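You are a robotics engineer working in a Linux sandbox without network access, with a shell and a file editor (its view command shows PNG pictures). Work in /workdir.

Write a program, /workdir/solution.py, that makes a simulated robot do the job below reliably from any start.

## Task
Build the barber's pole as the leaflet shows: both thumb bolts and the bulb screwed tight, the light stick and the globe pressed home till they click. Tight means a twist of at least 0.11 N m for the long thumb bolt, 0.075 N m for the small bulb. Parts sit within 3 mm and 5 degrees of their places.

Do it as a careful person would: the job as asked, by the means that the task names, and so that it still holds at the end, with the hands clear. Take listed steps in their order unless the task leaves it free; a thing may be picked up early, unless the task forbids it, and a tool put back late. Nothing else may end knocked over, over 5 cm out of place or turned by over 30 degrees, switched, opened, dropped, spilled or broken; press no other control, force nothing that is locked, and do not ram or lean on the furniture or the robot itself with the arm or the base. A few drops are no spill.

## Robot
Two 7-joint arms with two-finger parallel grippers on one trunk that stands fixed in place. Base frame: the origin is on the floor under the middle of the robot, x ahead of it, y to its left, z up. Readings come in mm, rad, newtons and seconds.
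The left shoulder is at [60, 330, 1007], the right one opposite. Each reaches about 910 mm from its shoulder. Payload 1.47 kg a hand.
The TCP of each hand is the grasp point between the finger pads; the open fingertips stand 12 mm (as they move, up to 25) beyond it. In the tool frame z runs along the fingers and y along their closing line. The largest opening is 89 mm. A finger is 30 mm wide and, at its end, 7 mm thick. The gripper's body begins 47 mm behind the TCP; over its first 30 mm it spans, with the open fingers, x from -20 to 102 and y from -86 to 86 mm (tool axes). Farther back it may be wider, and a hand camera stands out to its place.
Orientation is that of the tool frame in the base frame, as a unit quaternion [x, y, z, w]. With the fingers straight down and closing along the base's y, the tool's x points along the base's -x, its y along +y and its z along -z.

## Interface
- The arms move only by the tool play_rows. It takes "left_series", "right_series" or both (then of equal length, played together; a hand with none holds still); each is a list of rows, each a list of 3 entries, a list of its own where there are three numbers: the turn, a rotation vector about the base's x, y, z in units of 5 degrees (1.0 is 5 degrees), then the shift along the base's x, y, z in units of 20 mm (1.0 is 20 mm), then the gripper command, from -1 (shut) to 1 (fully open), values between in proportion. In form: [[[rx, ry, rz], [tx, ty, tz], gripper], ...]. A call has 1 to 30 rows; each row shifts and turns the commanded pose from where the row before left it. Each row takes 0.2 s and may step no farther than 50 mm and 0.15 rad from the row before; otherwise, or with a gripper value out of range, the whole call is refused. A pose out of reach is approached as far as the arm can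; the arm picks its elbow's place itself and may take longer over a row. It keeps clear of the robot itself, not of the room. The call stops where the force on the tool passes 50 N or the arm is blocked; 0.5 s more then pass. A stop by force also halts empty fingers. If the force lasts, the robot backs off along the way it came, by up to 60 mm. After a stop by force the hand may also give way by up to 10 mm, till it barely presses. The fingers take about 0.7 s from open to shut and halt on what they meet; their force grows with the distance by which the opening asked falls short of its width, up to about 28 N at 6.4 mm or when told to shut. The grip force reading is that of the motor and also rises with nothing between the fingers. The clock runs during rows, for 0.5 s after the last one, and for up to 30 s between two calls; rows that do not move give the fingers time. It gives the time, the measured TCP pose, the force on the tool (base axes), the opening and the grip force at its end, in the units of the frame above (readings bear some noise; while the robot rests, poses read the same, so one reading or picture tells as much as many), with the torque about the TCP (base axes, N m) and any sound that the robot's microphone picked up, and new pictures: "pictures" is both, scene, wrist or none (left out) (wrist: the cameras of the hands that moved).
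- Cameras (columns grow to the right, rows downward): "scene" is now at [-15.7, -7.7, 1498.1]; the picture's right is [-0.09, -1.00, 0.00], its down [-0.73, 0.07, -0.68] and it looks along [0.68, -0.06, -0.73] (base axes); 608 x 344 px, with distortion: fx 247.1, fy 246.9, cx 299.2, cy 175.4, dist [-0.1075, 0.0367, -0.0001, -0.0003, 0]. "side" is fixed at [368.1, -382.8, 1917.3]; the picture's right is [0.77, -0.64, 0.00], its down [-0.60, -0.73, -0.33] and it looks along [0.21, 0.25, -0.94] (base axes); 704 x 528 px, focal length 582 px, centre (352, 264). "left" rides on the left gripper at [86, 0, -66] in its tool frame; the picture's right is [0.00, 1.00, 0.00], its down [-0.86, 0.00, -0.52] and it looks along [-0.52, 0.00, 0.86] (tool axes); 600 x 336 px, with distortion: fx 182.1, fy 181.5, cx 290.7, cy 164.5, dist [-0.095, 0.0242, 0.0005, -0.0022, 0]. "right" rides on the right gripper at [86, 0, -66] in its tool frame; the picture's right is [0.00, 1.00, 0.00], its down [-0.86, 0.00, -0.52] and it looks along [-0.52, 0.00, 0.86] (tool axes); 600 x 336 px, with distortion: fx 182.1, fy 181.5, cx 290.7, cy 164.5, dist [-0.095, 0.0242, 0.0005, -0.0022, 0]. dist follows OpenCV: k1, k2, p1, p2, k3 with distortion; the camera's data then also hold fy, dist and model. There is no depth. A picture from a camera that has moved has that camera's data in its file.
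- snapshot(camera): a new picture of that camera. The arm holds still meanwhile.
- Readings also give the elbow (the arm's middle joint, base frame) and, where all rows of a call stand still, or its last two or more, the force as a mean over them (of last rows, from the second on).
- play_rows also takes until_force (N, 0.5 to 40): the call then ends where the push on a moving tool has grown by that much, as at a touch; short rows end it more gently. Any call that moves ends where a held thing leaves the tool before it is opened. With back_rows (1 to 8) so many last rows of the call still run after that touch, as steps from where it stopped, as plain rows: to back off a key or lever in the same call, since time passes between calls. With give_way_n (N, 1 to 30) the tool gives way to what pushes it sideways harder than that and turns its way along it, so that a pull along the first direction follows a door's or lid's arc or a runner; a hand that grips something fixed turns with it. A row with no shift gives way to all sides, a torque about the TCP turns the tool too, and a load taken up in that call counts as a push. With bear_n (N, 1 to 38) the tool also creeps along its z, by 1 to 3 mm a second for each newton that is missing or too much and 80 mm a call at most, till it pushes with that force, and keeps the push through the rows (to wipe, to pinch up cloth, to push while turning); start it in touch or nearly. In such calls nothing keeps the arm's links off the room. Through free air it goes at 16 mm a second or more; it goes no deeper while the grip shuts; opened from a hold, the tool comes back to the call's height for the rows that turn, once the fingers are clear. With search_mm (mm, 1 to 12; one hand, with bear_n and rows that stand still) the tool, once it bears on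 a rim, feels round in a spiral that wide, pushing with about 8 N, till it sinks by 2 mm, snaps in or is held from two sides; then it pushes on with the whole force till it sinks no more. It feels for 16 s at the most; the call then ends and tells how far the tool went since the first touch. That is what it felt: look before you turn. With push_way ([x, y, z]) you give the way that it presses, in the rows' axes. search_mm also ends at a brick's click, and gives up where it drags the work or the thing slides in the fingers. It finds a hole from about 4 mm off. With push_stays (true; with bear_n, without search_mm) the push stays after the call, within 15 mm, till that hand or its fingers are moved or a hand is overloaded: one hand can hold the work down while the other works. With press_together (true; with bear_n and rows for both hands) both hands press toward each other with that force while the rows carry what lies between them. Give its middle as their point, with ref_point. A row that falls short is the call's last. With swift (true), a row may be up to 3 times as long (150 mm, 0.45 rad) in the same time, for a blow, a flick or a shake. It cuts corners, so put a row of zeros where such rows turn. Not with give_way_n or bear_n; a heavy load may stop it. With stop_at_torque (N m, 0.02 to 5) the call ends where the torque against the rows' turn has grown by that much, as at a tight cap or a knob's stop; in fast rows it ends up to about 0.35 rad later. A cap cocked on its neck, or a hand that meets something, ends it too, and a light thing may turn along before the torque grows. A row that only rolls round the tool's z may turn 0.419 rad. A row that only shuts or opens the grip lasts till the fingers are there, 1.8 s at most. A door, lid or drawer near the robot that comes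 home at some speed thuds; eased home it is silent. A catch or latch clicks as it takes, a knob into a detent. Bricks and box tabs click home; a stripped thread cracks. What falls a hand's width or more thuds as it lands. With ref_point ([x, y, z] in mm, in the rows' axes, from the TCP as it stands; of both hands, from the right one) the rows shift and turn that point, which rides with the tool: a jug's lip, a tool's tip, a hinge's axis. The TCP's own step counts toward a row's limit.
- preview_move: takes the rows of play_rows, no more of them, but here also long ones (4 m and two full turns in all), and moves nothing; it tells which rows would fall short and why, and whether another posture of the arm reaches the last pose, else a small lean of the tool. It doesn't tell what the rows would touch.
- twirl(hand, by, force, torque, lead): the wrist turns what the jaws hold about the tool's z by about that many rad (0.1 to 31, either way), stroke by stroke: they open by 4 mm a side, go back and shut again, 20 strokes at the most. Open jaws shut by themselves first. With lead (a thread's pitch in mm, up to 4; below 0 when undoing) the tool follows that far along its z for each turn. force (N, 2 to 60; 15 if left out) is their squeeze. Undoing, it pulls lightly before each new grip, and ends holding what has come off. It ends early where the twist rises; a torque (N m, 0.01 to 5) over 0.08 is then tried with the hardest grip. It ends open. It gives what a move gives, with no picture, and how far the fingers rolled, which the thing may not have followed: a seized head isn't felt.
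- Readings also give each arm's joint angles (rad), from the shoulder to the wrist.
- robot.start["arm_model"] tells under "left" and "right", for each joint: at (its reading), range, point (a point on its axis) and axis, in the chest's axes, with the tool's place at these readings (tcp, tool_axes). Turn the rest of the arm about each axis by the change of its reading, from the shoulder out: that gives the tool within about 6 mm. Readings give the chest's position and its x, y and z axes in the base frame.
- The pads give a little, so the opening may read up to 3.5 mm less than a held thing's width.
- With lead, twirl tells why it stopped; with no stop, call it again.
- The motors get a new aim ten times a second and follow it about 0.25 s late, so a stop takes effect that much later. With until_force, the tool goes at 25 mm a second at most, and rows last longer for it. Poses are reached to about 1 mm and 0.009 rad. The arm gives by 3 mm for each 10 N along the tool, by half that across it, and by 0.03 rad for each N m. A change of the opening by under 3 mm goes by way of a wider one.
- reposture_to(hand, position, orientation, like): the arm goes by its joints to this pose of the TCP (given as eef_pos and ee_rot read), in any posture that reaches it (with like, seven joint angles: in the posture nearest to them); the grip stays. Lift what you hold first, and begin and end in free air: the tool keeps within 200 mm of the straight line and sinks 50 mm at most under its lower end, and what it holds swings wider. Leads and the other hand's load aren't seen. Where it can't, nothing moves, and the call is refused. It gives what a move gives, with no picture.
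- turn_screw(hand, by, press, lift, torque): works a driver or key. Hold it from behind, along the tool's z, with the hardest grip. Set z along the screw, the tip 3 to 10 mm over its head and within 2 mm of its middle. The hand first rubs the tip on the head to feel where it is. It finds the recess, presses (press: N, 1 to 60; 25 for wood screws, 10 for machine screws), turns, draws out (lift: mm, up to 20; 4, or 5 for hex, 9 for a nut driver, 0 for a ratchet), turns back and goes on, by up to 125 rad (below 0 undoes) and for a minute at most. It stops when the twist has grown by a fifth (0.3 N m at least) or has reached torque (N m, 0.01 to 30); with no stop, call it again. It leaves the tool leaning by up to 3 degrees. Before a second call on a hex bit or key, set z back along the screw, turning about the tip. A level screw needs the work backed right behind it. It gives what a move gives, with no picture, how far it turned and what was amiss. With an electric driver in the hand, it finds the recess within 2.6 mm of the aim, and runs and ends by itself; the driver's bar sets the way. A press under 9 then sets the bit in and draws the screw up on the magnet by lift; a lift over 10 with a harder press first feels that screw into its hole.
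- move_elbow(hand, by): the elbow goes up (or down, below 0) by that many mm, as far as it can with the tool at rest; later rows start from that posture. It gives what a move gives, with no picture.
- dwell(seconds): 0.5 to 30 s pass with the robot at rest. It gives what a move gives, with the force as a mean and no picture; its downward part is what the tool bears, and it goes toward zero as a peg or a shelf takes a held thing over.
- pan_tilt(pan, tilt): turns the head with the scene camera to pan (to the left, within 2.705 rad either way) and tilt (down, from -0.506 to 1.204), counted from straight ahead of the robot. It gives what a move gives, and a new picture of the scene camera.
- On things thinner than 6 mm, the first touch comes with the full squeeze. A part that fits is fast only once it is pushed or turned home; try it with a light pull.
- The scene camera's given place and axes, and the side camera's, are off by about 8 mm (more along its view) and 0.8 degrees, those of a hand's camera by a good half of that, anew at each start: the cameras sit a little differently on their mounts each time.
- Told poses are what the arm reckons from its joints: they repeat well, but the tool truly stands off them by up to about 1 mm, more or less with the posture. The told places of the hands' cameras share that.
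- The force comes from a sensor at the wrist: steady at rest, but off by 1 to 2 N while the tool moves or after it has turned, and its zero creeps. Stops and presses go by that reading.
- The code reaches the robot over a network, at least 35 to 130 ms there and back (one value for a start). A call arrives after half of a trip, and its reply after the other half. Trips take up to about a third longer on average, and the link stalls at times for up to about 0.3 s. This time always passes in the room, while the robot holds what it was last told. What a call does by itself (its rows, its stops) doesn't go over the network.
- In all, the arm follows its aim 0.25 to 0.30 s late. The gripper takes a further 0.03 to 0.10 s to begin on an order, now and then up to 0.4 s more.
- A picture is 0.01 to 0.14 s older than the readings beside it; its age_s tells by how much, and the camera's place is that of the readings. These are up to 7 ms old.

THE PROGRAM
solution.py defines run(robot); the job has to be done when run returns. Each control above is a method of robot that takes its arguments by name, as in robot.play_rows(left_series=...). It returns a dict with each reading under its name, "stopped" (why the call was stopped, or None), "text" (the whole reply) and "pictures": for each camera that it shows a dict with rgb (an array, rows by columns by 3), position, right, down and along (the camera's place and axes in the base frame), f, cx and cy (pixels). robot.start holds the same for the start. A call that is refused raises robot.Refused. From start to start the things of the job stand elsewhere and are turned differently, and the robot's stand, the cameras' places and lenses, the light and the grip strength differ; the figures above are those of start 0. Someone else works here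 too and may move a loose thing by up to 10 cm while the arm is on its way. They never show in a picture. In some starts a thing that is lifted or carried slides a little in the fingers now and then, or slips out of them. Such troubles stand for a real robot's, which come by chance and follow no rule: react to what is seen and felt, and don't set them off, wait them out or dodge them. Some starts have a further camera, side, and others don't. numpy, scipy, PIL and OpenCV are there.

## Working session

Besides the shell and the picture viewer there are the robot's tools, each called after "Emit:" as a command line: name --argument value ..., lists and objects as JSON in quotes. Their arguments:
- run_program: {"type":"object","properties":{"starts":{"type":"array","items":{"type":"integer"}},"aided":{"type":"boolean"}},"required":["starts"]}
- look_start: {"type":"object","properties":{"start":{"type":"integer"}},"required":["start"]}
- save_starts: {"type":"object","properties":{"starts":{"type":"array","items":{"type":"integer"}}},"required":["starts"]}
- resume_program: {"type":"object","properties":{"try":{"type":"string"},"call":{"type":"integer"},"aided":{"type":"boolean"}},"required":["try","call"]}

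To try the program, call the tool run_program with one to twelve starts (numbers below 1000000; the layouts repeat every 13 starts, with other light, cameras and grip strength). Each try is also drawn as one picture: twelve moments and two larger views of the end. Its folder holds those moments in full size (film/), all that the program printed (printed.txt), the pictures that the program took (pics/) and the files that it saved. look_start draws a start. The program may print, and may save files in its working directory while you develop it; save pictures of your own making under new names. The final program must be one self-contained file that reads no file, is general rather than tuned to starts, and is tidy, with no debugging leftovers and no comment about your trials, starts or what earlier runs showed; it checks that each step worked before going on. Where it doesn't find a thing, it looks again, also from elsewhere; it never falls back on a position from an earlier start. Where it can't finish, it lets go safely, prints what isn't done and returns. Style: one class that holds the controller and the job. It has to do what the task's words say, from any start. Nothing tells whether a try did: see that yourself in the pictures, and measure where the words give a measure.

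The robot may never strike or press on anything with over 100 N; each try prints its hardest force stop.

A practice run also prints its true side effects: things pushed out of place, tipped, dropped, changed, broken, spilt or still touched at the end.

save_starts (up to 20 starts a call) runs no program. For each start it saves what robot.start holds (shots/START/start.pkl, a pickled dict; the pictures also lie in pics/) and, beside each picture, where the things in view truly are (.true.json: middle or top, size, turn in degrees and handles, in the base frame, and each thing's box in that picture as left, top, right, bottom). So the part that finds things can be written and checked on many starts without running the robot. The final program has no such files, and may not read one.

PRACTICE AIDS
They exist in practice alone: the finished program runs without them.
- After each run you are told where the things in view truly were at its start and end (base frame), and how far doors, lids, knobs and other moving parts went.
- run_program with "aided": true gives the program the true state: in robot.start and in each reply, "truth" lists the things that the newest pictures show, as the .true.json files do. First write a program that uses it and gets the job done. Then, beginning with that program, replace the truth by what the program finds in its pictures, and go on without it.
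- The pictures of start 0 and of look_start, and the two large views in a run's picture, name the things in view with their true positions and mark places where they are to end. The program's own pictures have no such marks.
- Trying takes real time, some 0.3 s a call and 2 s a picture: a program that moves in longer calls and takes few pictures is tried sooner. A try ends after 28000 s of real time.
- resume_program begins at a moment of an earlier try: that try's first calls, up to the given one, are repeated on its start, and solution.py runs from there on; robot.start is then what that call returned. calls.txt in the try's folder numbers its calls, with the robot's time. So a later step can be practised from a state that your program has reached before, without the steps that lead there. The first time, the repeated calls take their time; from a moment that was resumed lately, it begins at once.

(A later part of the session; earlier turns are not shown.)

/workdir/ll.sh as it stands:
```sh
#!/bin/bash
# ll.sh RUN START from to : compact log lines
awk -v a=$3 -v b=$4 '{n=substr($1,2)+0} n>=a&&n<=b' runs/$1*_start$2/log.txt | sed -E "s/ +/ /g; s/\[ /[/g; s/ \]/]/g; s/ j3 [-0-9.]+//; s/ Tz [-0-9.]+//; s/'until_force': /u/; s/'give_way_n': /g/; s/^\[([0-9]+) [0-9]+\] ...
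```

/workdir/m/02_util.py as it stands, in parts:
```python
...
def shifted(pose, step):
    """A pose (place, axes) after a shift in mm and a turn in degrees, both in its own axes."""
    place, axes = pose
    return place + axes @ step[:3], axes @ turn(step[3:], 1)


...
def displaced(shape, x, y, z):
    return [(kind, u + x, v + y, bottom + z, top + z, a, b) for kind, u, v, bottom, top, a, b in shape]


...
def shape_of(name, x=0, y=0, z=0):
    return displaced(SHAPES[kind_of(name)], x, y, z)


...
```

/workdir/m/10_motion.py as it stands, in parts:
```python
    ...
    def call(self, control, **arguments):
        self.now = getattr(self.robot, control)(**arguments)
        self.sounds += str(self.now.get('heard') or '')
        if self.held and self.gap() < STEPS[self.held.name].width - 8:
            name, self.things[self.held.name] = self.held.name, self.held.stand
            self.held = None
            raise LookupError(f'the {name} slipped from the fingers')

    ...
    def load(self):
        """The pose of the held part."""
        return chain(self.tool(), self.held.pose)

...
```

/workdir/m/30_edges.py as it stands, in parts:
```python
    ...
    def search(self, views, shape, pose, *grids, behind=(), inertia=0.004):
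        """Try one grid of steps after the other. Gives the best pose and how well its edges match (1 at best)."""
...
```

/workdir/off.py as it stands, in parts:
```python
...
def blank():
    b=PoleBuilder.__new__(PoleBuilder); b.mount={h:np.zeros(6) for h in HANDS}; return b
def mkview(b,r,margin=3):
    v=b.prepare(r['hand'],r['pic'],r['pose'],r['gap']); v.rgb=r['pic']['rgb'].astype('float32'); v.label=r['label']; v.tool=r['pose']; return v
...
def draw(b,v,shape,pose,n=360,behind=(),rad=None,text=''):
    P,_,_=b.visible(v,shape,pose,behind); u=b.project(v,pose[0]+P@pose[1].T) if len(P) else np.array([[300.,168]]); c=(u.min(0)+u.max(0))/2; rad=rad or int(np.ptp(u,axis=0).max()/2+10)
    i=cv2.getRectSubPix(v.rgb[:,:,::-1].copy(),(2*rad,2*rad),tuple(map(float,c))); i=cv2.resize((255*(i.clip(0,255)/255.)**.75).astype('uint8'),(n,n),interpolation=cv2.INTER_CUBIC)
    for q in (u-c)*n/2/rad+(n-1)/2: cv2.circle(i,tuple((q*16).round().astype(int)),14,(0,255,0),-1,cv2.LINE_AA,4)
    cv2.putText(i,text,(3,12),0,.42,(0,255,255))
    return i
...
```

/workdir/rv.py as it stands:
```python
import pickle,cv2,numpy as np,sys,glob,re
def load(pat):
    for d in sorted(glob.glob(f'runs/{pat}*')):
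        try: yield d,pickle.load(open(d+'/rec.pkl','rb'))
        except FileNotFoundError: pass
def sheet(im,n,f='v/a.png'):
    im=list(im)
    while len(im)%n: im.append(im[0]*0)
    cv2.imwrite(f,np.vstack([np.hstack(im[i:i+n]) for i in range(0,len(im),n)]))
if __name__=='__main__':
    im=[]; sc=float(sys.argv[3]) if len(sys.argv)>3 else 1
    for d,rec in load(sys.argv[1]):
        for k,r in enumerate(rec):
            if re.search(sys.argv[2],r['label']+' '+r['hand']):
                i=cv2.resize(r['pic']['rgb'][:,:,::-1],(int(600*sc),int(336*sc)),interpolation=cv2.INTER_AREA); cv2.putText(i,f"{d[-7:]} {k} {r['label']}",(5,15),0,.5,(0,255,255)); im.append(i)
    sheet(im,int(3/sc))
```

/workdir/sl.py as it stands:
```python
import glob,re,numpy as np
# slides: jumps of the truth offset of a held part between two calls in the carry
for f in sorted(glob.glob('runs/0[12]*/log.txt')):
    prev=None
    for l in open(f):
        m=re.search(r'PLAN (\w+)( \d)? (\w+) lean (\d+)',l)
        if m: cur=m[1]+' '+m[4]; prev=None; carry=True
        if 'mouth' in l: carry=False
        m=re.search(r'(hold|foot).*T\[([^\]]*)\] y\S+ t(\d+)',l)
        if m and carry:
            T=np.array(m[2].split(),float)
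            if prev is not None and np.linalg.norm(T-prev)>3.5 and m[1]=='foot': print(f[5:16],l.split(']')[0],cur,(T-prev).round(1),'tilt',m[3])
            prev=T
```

```bash
cd /workdir && grep -H "slipped" runs/0[12]*/printed.txt | sed 's/printed.txt//; s/from the fingers//' | cut -c6-; bash ll.sh 029 104 452 459; bash ll.sh 029 105 394 399; bash ll.sh 029 107 173 179; python sl.py | grep -E "^02[5-9]"
```

```text
021_start32/:the pillar 2 slipped 
023_start35/:the drum slipped 
023_start38/:the bolt 2 slipped 
025_start49/:the ring slipped 
025_start49/:the bolt 2 slipped 
025_start56/:the plate slipped 
026_start52/:the globe slipped 
026_start57/:the stick slipped 
027_start57/:the bolt 1 slipped 
028_start63/:the stick slipped 
029_start104/:the bolt 2 slipped 
029_start105/:the bolt 2 slipped 
029_start107/:the drum slipped 
452 r {u4} [687.6 -244.1 945.2] F [0.1 -0.2 -0.1] gap 34.0 0.0 
453 r {u4} [687.2 -243.8 915.7] F [-0.1 0 0.1] gap 34.0 0.1 
454 sight bolt 2 0.58 [691.4 -243.7 749] tilt [0 0] yaw 12.9 T[-0.4 0.7 0] t0
455 r [687.3 -243.8 915.9] F [-0.2 0.1 0.2] gap 19.2 20.7 
456 hold bolt 2 0.00 [691.4 -243.4 749] tilt [0 -0.1] yaw 12.9 T[-0.4 0.4 -0] t0
457 r [686.8 -241.7 1008.1] F [0 0.4 0.1] gap 0.0 17.1 HARD stopped in row 10 (right hand): the held thing left the tool; the commanded pose is now th
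458 r [686.9 -241.1 1038.3] F [-0.1 0 0] gap 0.0 17.2 
459  r repo [612.2 -140.4 1038.1] F [-0.1 -0.2 -0.2] gap 0.0 17.1 
394 r {u4} [746 -293.1 945.7] F [0.2 0 0.2] gap 34.0 0.0 
395 r {u4} [746.1 -293.3 916.1] F [-0.3 0.2 0.3] gap 34.0 0.0 
396 sight bolt 2 0.54 [749.5 -292.5 749] tilt [0 0] yaw -16.2 T[0.5 0.5 0] t0
397 r [746.1 -293.3 916.1] F [-0.3 -0.1 0.3] gap 19.6 28.0 
398 hold bolt 2 0.00 [749.7 -293.3 749] tilt [-0 0.1] yaw -16.2 T[0.3 0.3 -0] t0
399 r [743.2 -292.6 1005.8] F [-0.2 0.2 0.4] gap 0.0 22.4 HARD stopped in row 10 (right hand): the held thing left the tool; the commanded pose is now
173 l {u4} [566.4 -3.8 849.6] F [0.3 0.1 0.2] gap 52.1 0.1 
174 sight drum 0.61 [568.6 -5.3 740] tilt [0 0] yaw -0.2 T[0.4 0.3 0] t0
175 l [566.5 -3.8 849.9] F [0.3 -0.1 0.6] gap 37.4 28.1 
176 hold drum 0.00 [568.7 -5.4 740] tilt [0.1 0.1] yaw -0.2 T[0.3 0.4 0] t0
177 l [587.2 9 924.9] F [0.3 0.2 0.3] gap 0.0 22.5 HARD stopped in row 9 (left hand): the held thing left the tool; the commanded pose is now the meas
178 l [586.2 8.2 1000.8] F [0 0.2 -0.4] gap 0.0 23.4 
179  l repo [509.9 330.8 1086.6] F [0.1 -0.1 0.5] gap 0.0 22.7 
025_start44 [423 742 bolt 30 [-0.9 -0.5 -3.6] tilt 0
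025_start44 [625 1149 plate 16 [ 0.1  0.3 -4.2] tilt 1
025_start45 [438 805 bolt 30 [-1.3 -0.6 -4.1] tilt 0
025_start46 [324 612 pillar 30 [-2.  -0.3 -4.1] tilt 0
025_start47 [319 594 pillar 30 [-1.7  0.1 -3.7] tilt 0
025_start47 [387 704 bolt 30 [-1.1  0.  -4.6] tilt 0
025_start47 [416 753 bolt 30 [-0.8  0.  -4.2] tilt 0
025_start48 [412 740 bolt 30 [-1.2 -0.3 -3.9] tilt 0
025_start49 [509 860 bolt 35 [-2.5  0.  -5. ] tilt 0
025_start49 [1751 2912 plate 22 [-0.2  0.  -4.3] tilt 1
025_start56 [340 618 bolt 15 [ -1.8   0.4 -13.3] tilt 0
026_start50 [581 1028 plate 60 [ 2.7  3.2 -6.8] tilt 16
026_start50 [583 1032 plate 60 [-1.9 -3.7  6.3] tilt 0
026_start51 [598 1066 plate 60 [ 2.2 -4.6 -7.3] tilt 19
026_start51 [600 1072 plate 60 [-2.7  3.6  6.6] tilt 0
026_start52 [388 648 bolt 30 [-1.3 -0.5 -5.2] tilt 0
026_start58 [323 580 pillar 30 [-1.2  0.  -3.3] tilt 0
026_start58 [389 686 bolt 30 [-1.4 -0.1 -5.6] tilt 0
026_start58 [585 1075 plate 60 [-3.8 -1.  -2.5] tilt 15
026_start58 [587 1078 plate 60 [4.7 1.3 2.6] tilt 0
026_start69 [257 429 collar 60 [ 1.8 -0.3 -8.1] tilt 12
026_start69 [259 433 collar 60 [-1.6  0.4  5.5] tilt 1
027_start52 [444 755 bolt 30 [-1.2 -0.8 -5.4] tilt 1
027_start52 [472 806 bolt 30 [-1.   0.3 -5. ] tilt 0
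027_start54 [388 648 bolt 30 [-1.9 -0.8 -3.6] tilt 0
027_start57 [434 729 bolt 30 [-1.6 -1.6 -3.8] tilt 1
027_start57 [462 782 bolt 30 [-1.3 -1.6 -4.7] tilt 1
027_start59 [364 629 bolt 30 [-1.9 -0.1 -4.3] tilt 0
027_start59 [392 678 bolt 30 [-2.4 -0.3 -4.7] tilt 0
027_start69 [515 935 bulb 30 [-0.6  0.  -3.8] tilt 0
027_start82 [163 303 stick 15 [-12.3  -0.3 -22.9] tilt 2
029_start10 [175 316 drum 30 [-1.3  1.9 -3.6] tilt 2
029_start10 [486 780 bolt 30 [ -0.8  -1.1 -19.5] tilt 1
```

```bash
cd /workdir && cat > exl.py <<'E'
from off import *
D=pickle.load(open('ex.pkl','rb'))
def setup(e):
    b=blank()
    for r in e['recs']: b.mount[r['hand']]=r['mount']
    b.table,b.things,b.fitted,b.clutter=e['table'],dict(e['things']),e['fitted'],[]
    return b,[mkview(b,r) for r in e['recs']]
if __name__=='__main__':
    im=[]
    for i in map(int,sys.argv[2:]):
        e=D[i]; b,V=setup(e); n=int(sys.argv[1])
        im+=[draw(b,v,shape_of(e['name']),e['old'][1],n,text=f"{i} {e['id']} {e['old'][0]:.2f}") for v in V]+[np.zeros((n,n,3),'uint8')]*(4-len(V))
    sheet(im,4)
E
python exl.py 440 39 51 104 2
```

```text
(no output)
```

View /workdir/v/a.png

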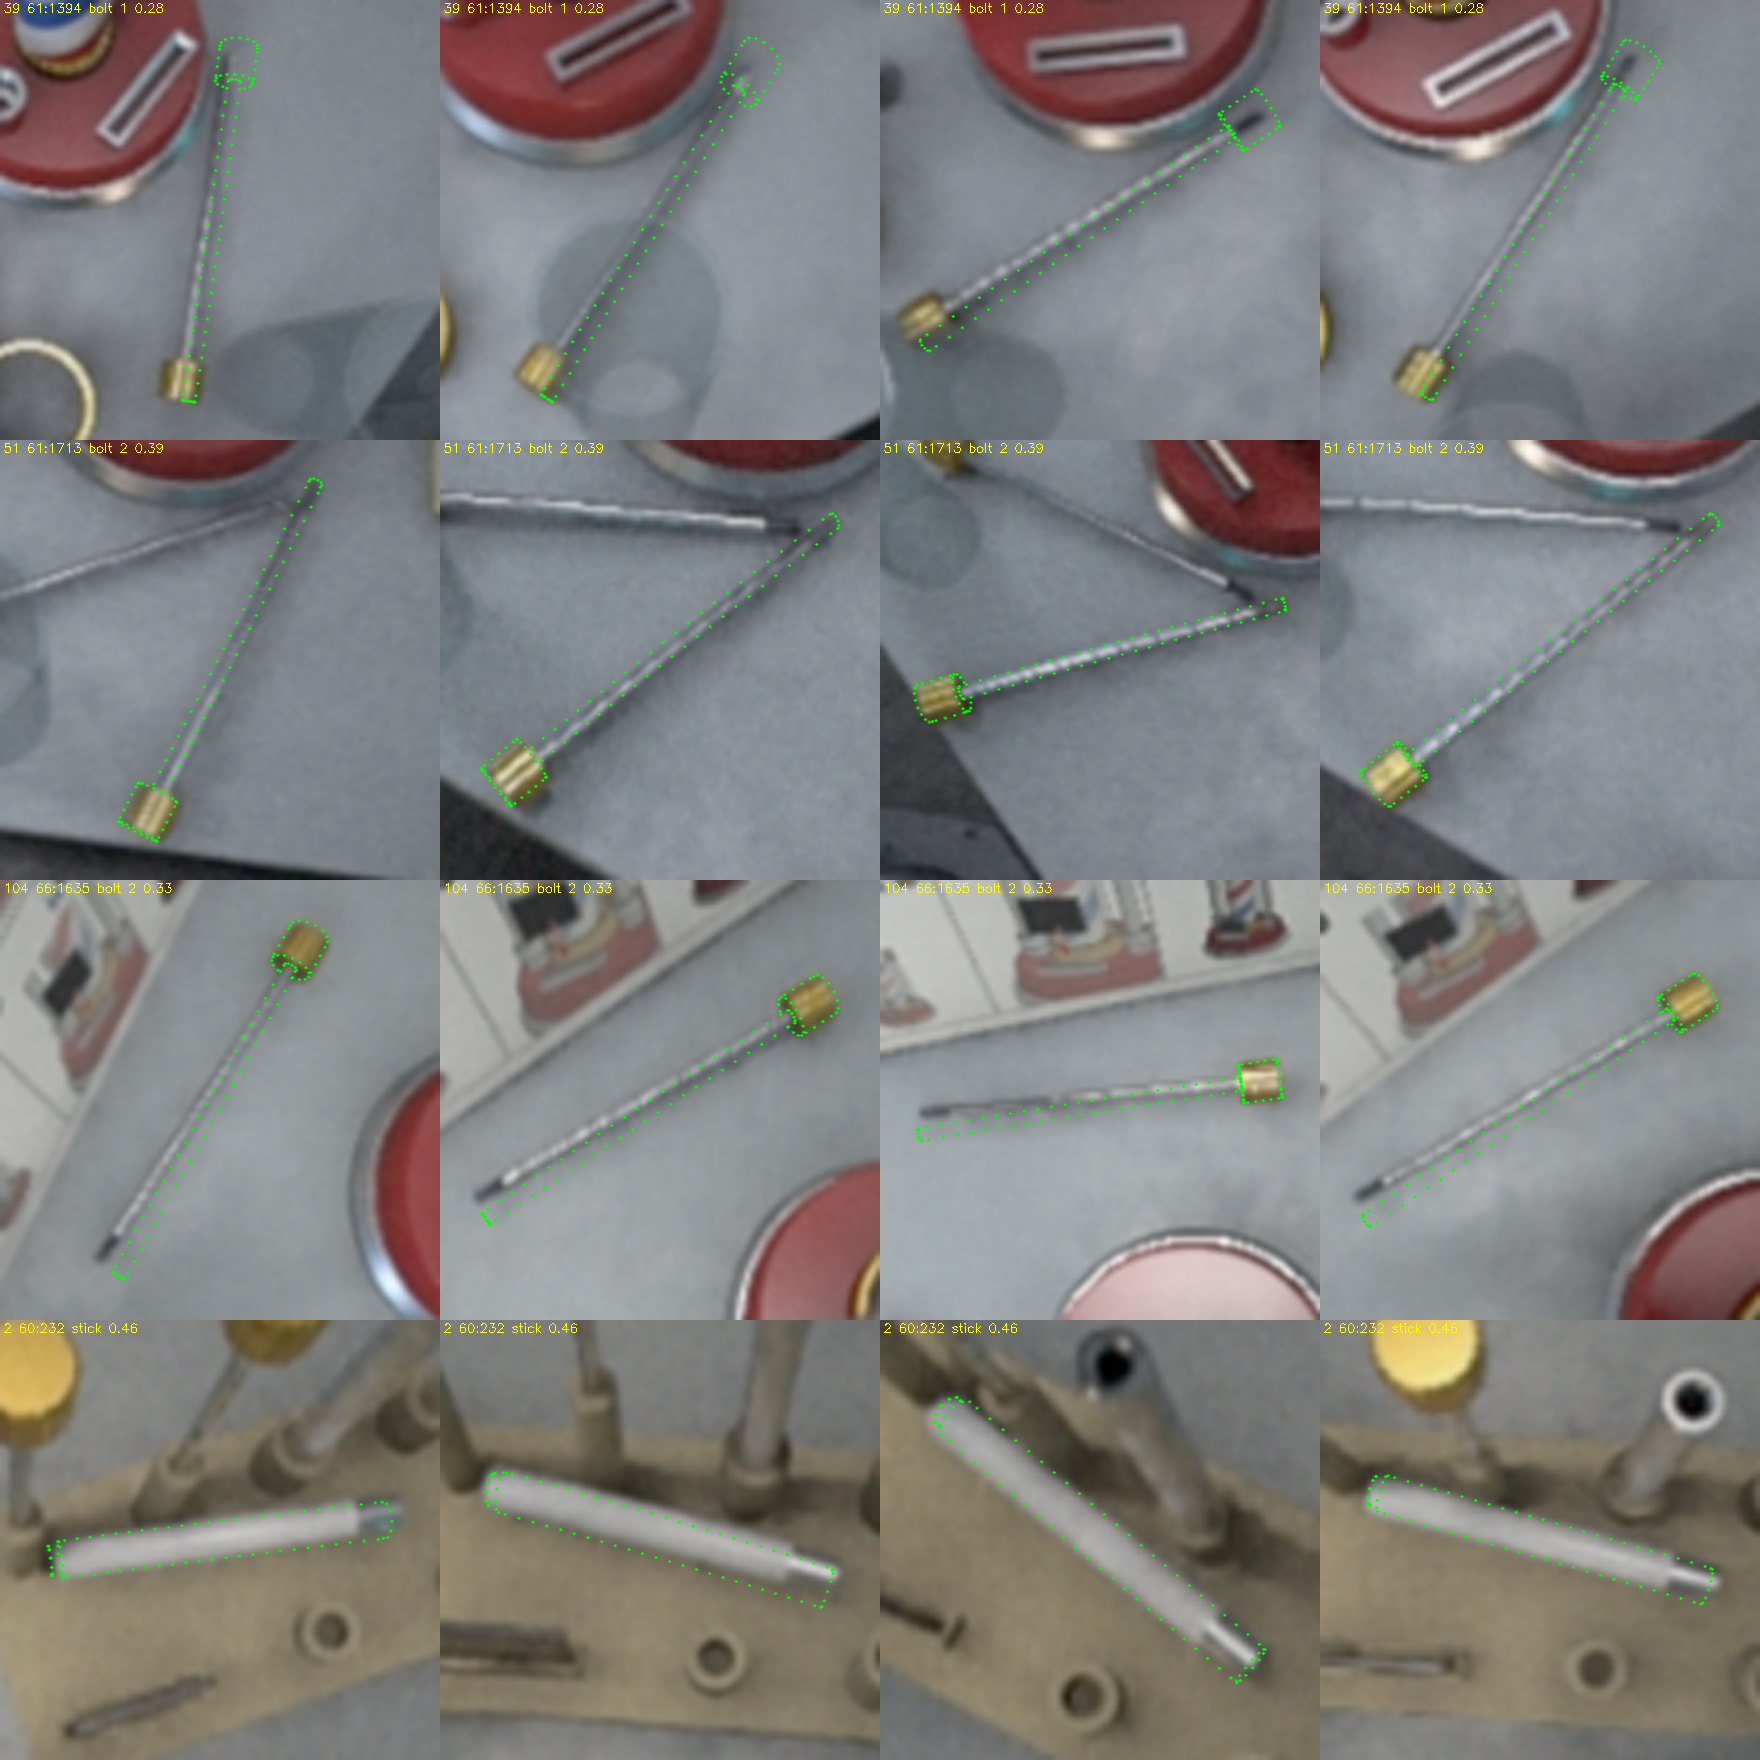

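```bash
cd /workdir && python exl.py 300 55 60 69 32 62 90 && python -c "
import cv2,numpy as np
a=cv2.imread('v/a.png'); cv2.imwrite('v/a.png',cv2.resize(np.hstack([a[:900],a[900:]]),None,fx=.75,fy=.75,interpolation=cv2.INTER_AREA))"; grep -E "scan pillar|DROP pillar" runs/028_start61/log.txt | sed -E 's/ +/ /g' | cut -c1-150; python - <<'E'
import pickle
rec=pickle.load(open('/workdir/runs/028_start61/rec.pkl','rb'))
for r in rec:
    if r['label'].startswith(('80','79')): print(r['label'],[(t['centre'],t['tilt'],t['yaw'],t['size']) for t in r['truth'] if 'pillar' in t['name'] and t['tilt']])
E
```

```text
[766 1213] DROP pillar 1 9
[808 1253] scan pillar 1 0.22 [ 701.4 -265.7 740.8] [0. 0. 1.] yaw 3 T[-2.4 7.7 8.2] y7 t0 2nd 0.12 7.0s
[891 1358] scan pillar 1 0.34 [ 699.4 -256.7 740.8] [0. 0. 1.] yaw 0 T[-0.4 -1.3 8.2] y7 t0 2nd 0.21 6.5s
[994 1518] DROP pillar 2 17
[1036 1559] scan pillar 2 0.35 [ 633.4 -196.7 740.8] [0. 0. 1.] yaw 2 T[ 0.6 -0.3 -0.8] y-3 t0 2nd 0.24 7.0s
790 pillar 1 []
793 pillar 1 []
796 pillar 1 []
799 pillar 1 []
802 pillar 1 []
805 pillar 1 []
808 pillar 1 []
```

View /workdir/v/a.png

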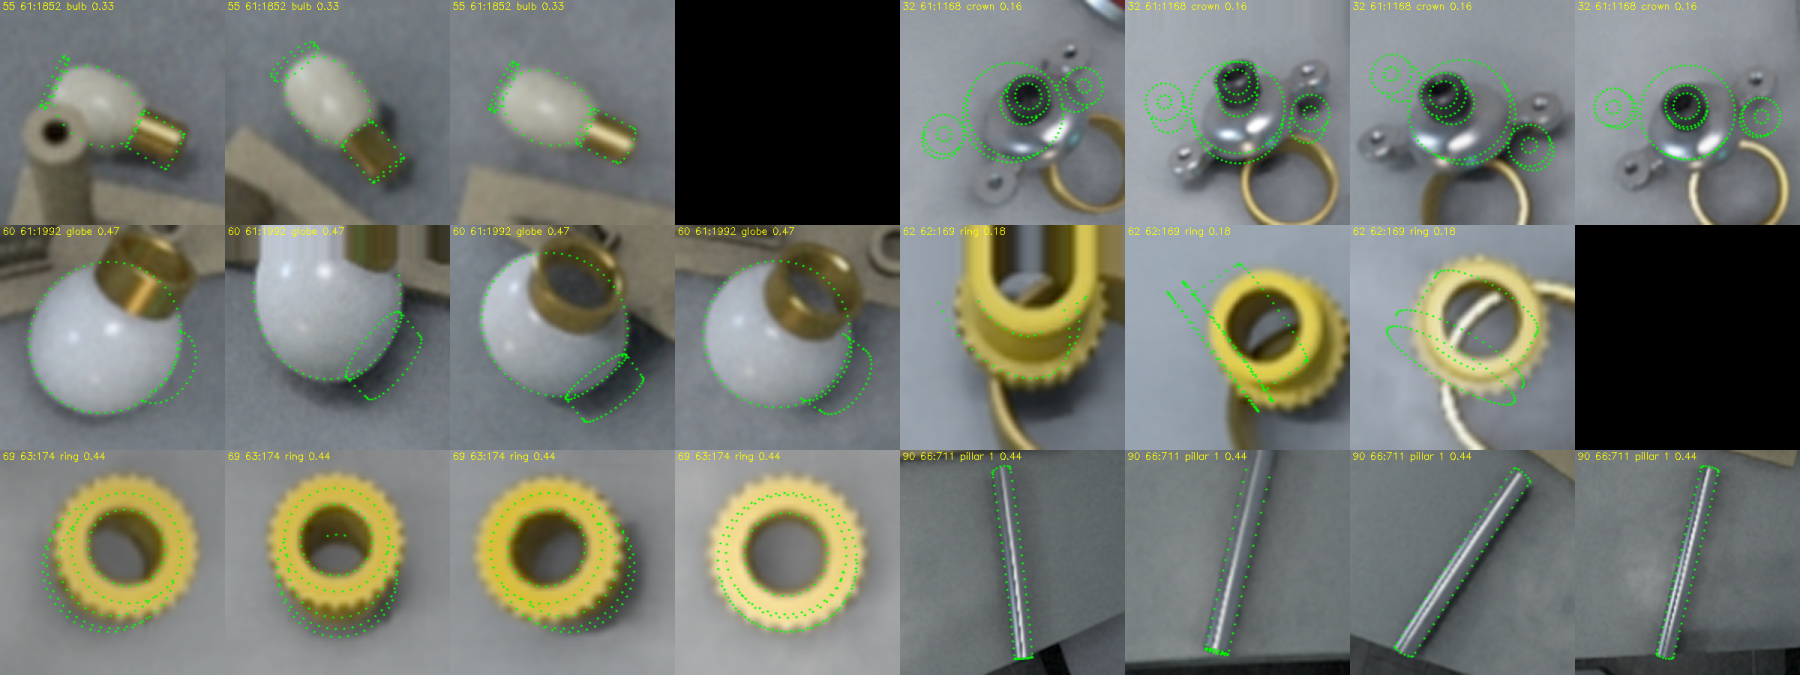

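```bash
cd /workdir && cat > t22.py <<'E'
from exl import *
rng=np.random.default_rng(0)
def local(b,V,shape,pose,sig=(2,2,2,1,1,0)):
    G=[np.vstack([np.zeros(6),rng.normal(size=(500,6))*sig*s]) for s in (1,.7,.5,.3,.15)]
    return b.search(V,shape,pose,*G,inertia=0)
for i in (51,52,102,104):
    e=D[i]; b,V=setup(e); p=shifted(e['old'][1],np.r_[0,0,120,0,0,0]); o=[]
    for r in (1.2,1.6,2,2.5,3,3.5):
        sh=displaced([('rod',0,0,0,155,r,0),('rod',0,0,155,173,9,0)],0,0,-120)
        q,s=local(b,V,sh,p); o.append(f'{r}:{s:.2f} {q[0]-33.5*q[1][:,2]-e["T"]["centre"]}')
    print(i,*[re.sub(r'\s+',' ',x) for x in o])
for i in (7,81,2):
    e=D[i]; b,V=setup(e); p=shifted(e['old'][1],np.r_[0,0,64,0,0,0]); p=np.array(e['T']['centre']),p[1]
    for flip in (0,180):
      o=[]
      for L,r in ((0,0),(14,4.5),(18,4.5),(18,5.5),(14,5.5),(22,5)):
        sh=displaced([('rod',0,0,L,124,6.9,0),('rod',0,0,127.8,128,5.55,0)]+[('rod',0,0,0,L,r,0)]*(L>0),0,0,-64)
        q,s=local(b,V,sh,shifted(p,np.r_[0,0,0,flip,0,0])); o.append(f'{L},{r}:{s:.2f}')
      print(i,flip,*o)
for i in (90,):
    e=D[i]; b,V=setup(e); p=shifted(e['old'][1],np.r_[0,0,71,0,0,0]); o=[]
    for r in (2,3,4,5,5.5,6,6.5,7):
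        q,s=local(b,V,[('rod',0,0,-71,71,r,0)],p); o.append(f'{r}:{s:.2f} {q[0]-e["T"]["centre"]}')
    print(i,*[re.sub(r'\s+',' ',x) for x in o])
print([ (i,D[i]['T']) for i in (7,51,55,60)])
E
python t22.py
```

```text
51 1.2:0.34 [-1.05 -1.32 0.01] 1.6:0.35 [-0.89 -0.67 -1.33] 2:0.35 [ 0.01 3.2 -2.35] 2.5:0.38 [ 0.24 3.02 -1.29] 3:0.40 [ 0.37 2.67 -0.73] 3.5:0.38 [ 0.34 2.46 -0.65]
52 1.2:0.34 [-0.28 -0.63 0.67] 1.6:0.34 [ 0.6 3.22 -3.02] 2:0.37 [ 0.58 3.02 -1.97] 2.5:0.40 [0.47 2.25 0.4 ] 3:0.41 [ 0.47 2.55 -0.07] 3.5:0.40 [ 0.25 2.61 -0.85]
102 1.2:0.44 [ 1.85 -0.42 1.16] 1.6:0.43 [ 1.65 -0.32 0.82] 2:0.41 [ 2.52 0.46 -0.57] 2.5:0.43 [ 2.52 0.48 -1.09] 3:0.42 [ 2.58 0.3 -0.21] 3.5:0.43 [ 1.91 -0.29 0.94]
104 1.2:0.38 [-5.58 -1.38 -4.42] 1.6:0.36 [-5.06 -0.74 -2.07] 2:0.36 [-5.04 -0.79 -2.5 ] 2.5:0.37 [-4.09 -0.69 -4.34] 3:0.38 [-3.93 -0.95 -6.89] 3.5:0.37 [-3.92 -1.02 -5.73]
7 0 0,0:0.57 14,4.5:0.48 18,4.5:0.50 18,5.5:0.50 14,5.5:0.48 22,5:0.44
7 180 0,0:0.51 14,4.5:0.42 18,4.5:0.43 18,5.5:0.45 14,5.5:0.44 22,5:0.45
81 0 0,0:0.56 14,4.5:0.48 18,4.5:0.51 18,5.5:0.52 14,5.5:0.49 22,5:0.44
81 180 0,0:0.50 14,4.5:0.37 18,4.5:0.37 18,5.5:0.39 14,5.5:0.38 22,5:0.38
2 0 0,0:0.53 14,4.5:0.43 18,4.5:0.46 18,5.5:0.45 14,5.5:0.43 22,5:0.40
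2 180 0,0:0.50 14,4.5:0.43 18,4.5:0.44 18,5.5:0.44 14,5.5:0.43 22,5:0.44
90 2:0.59 [1.28 0.09 2.86] 3:0.62 [1.5 1.96 2.33] 4:0.58 [-1.34 -1.13 -5.79] 5:0.50 [1.64 3.6 2.19] 5.5:0.52 [ 1.52 -0.48 1.66] 6:0.51 [ 1.1 -0.46 0.94] 6.5:0.51 [ 0.21 2.02 -4.94] 7:0.52 [ 0.35 1.99 -6.11]
[(7, {'name': 'light stick', 'centre': [584.0, -61.0, 747.0], 'size': [14.0, 14.0, 128.0], 'yaw': -150.0, 'tilt': 90, 'foot_top_z': [739.0, 755.0]}), (51, {'name': 'long thumb bolt', 'centre': [568.0, -28.0, 747.0], 'size': [20.0, 20.0, 173.0], 'yaw': -115.0, 'tilt': 87, 'foot_top_z': [730.0, 764.0]}), (55, {'name': 'small bulb', 'centre': [770.0, -126.0, 751.0], 'size': [22.0, 22.0, 43.0], 'yaw': 172.0, 'tilt': 90, 'foot_top_z': [738.0, 764.0]}), (60, {'name': 'white globe', 'centre': [627.0, -187.0, 772.0], 'size': [56.0, 56.0, 65.0], 'yaw': -5.0, 'tilt': 144, 'foot_top_z': [724.0, 819.0]})]
```

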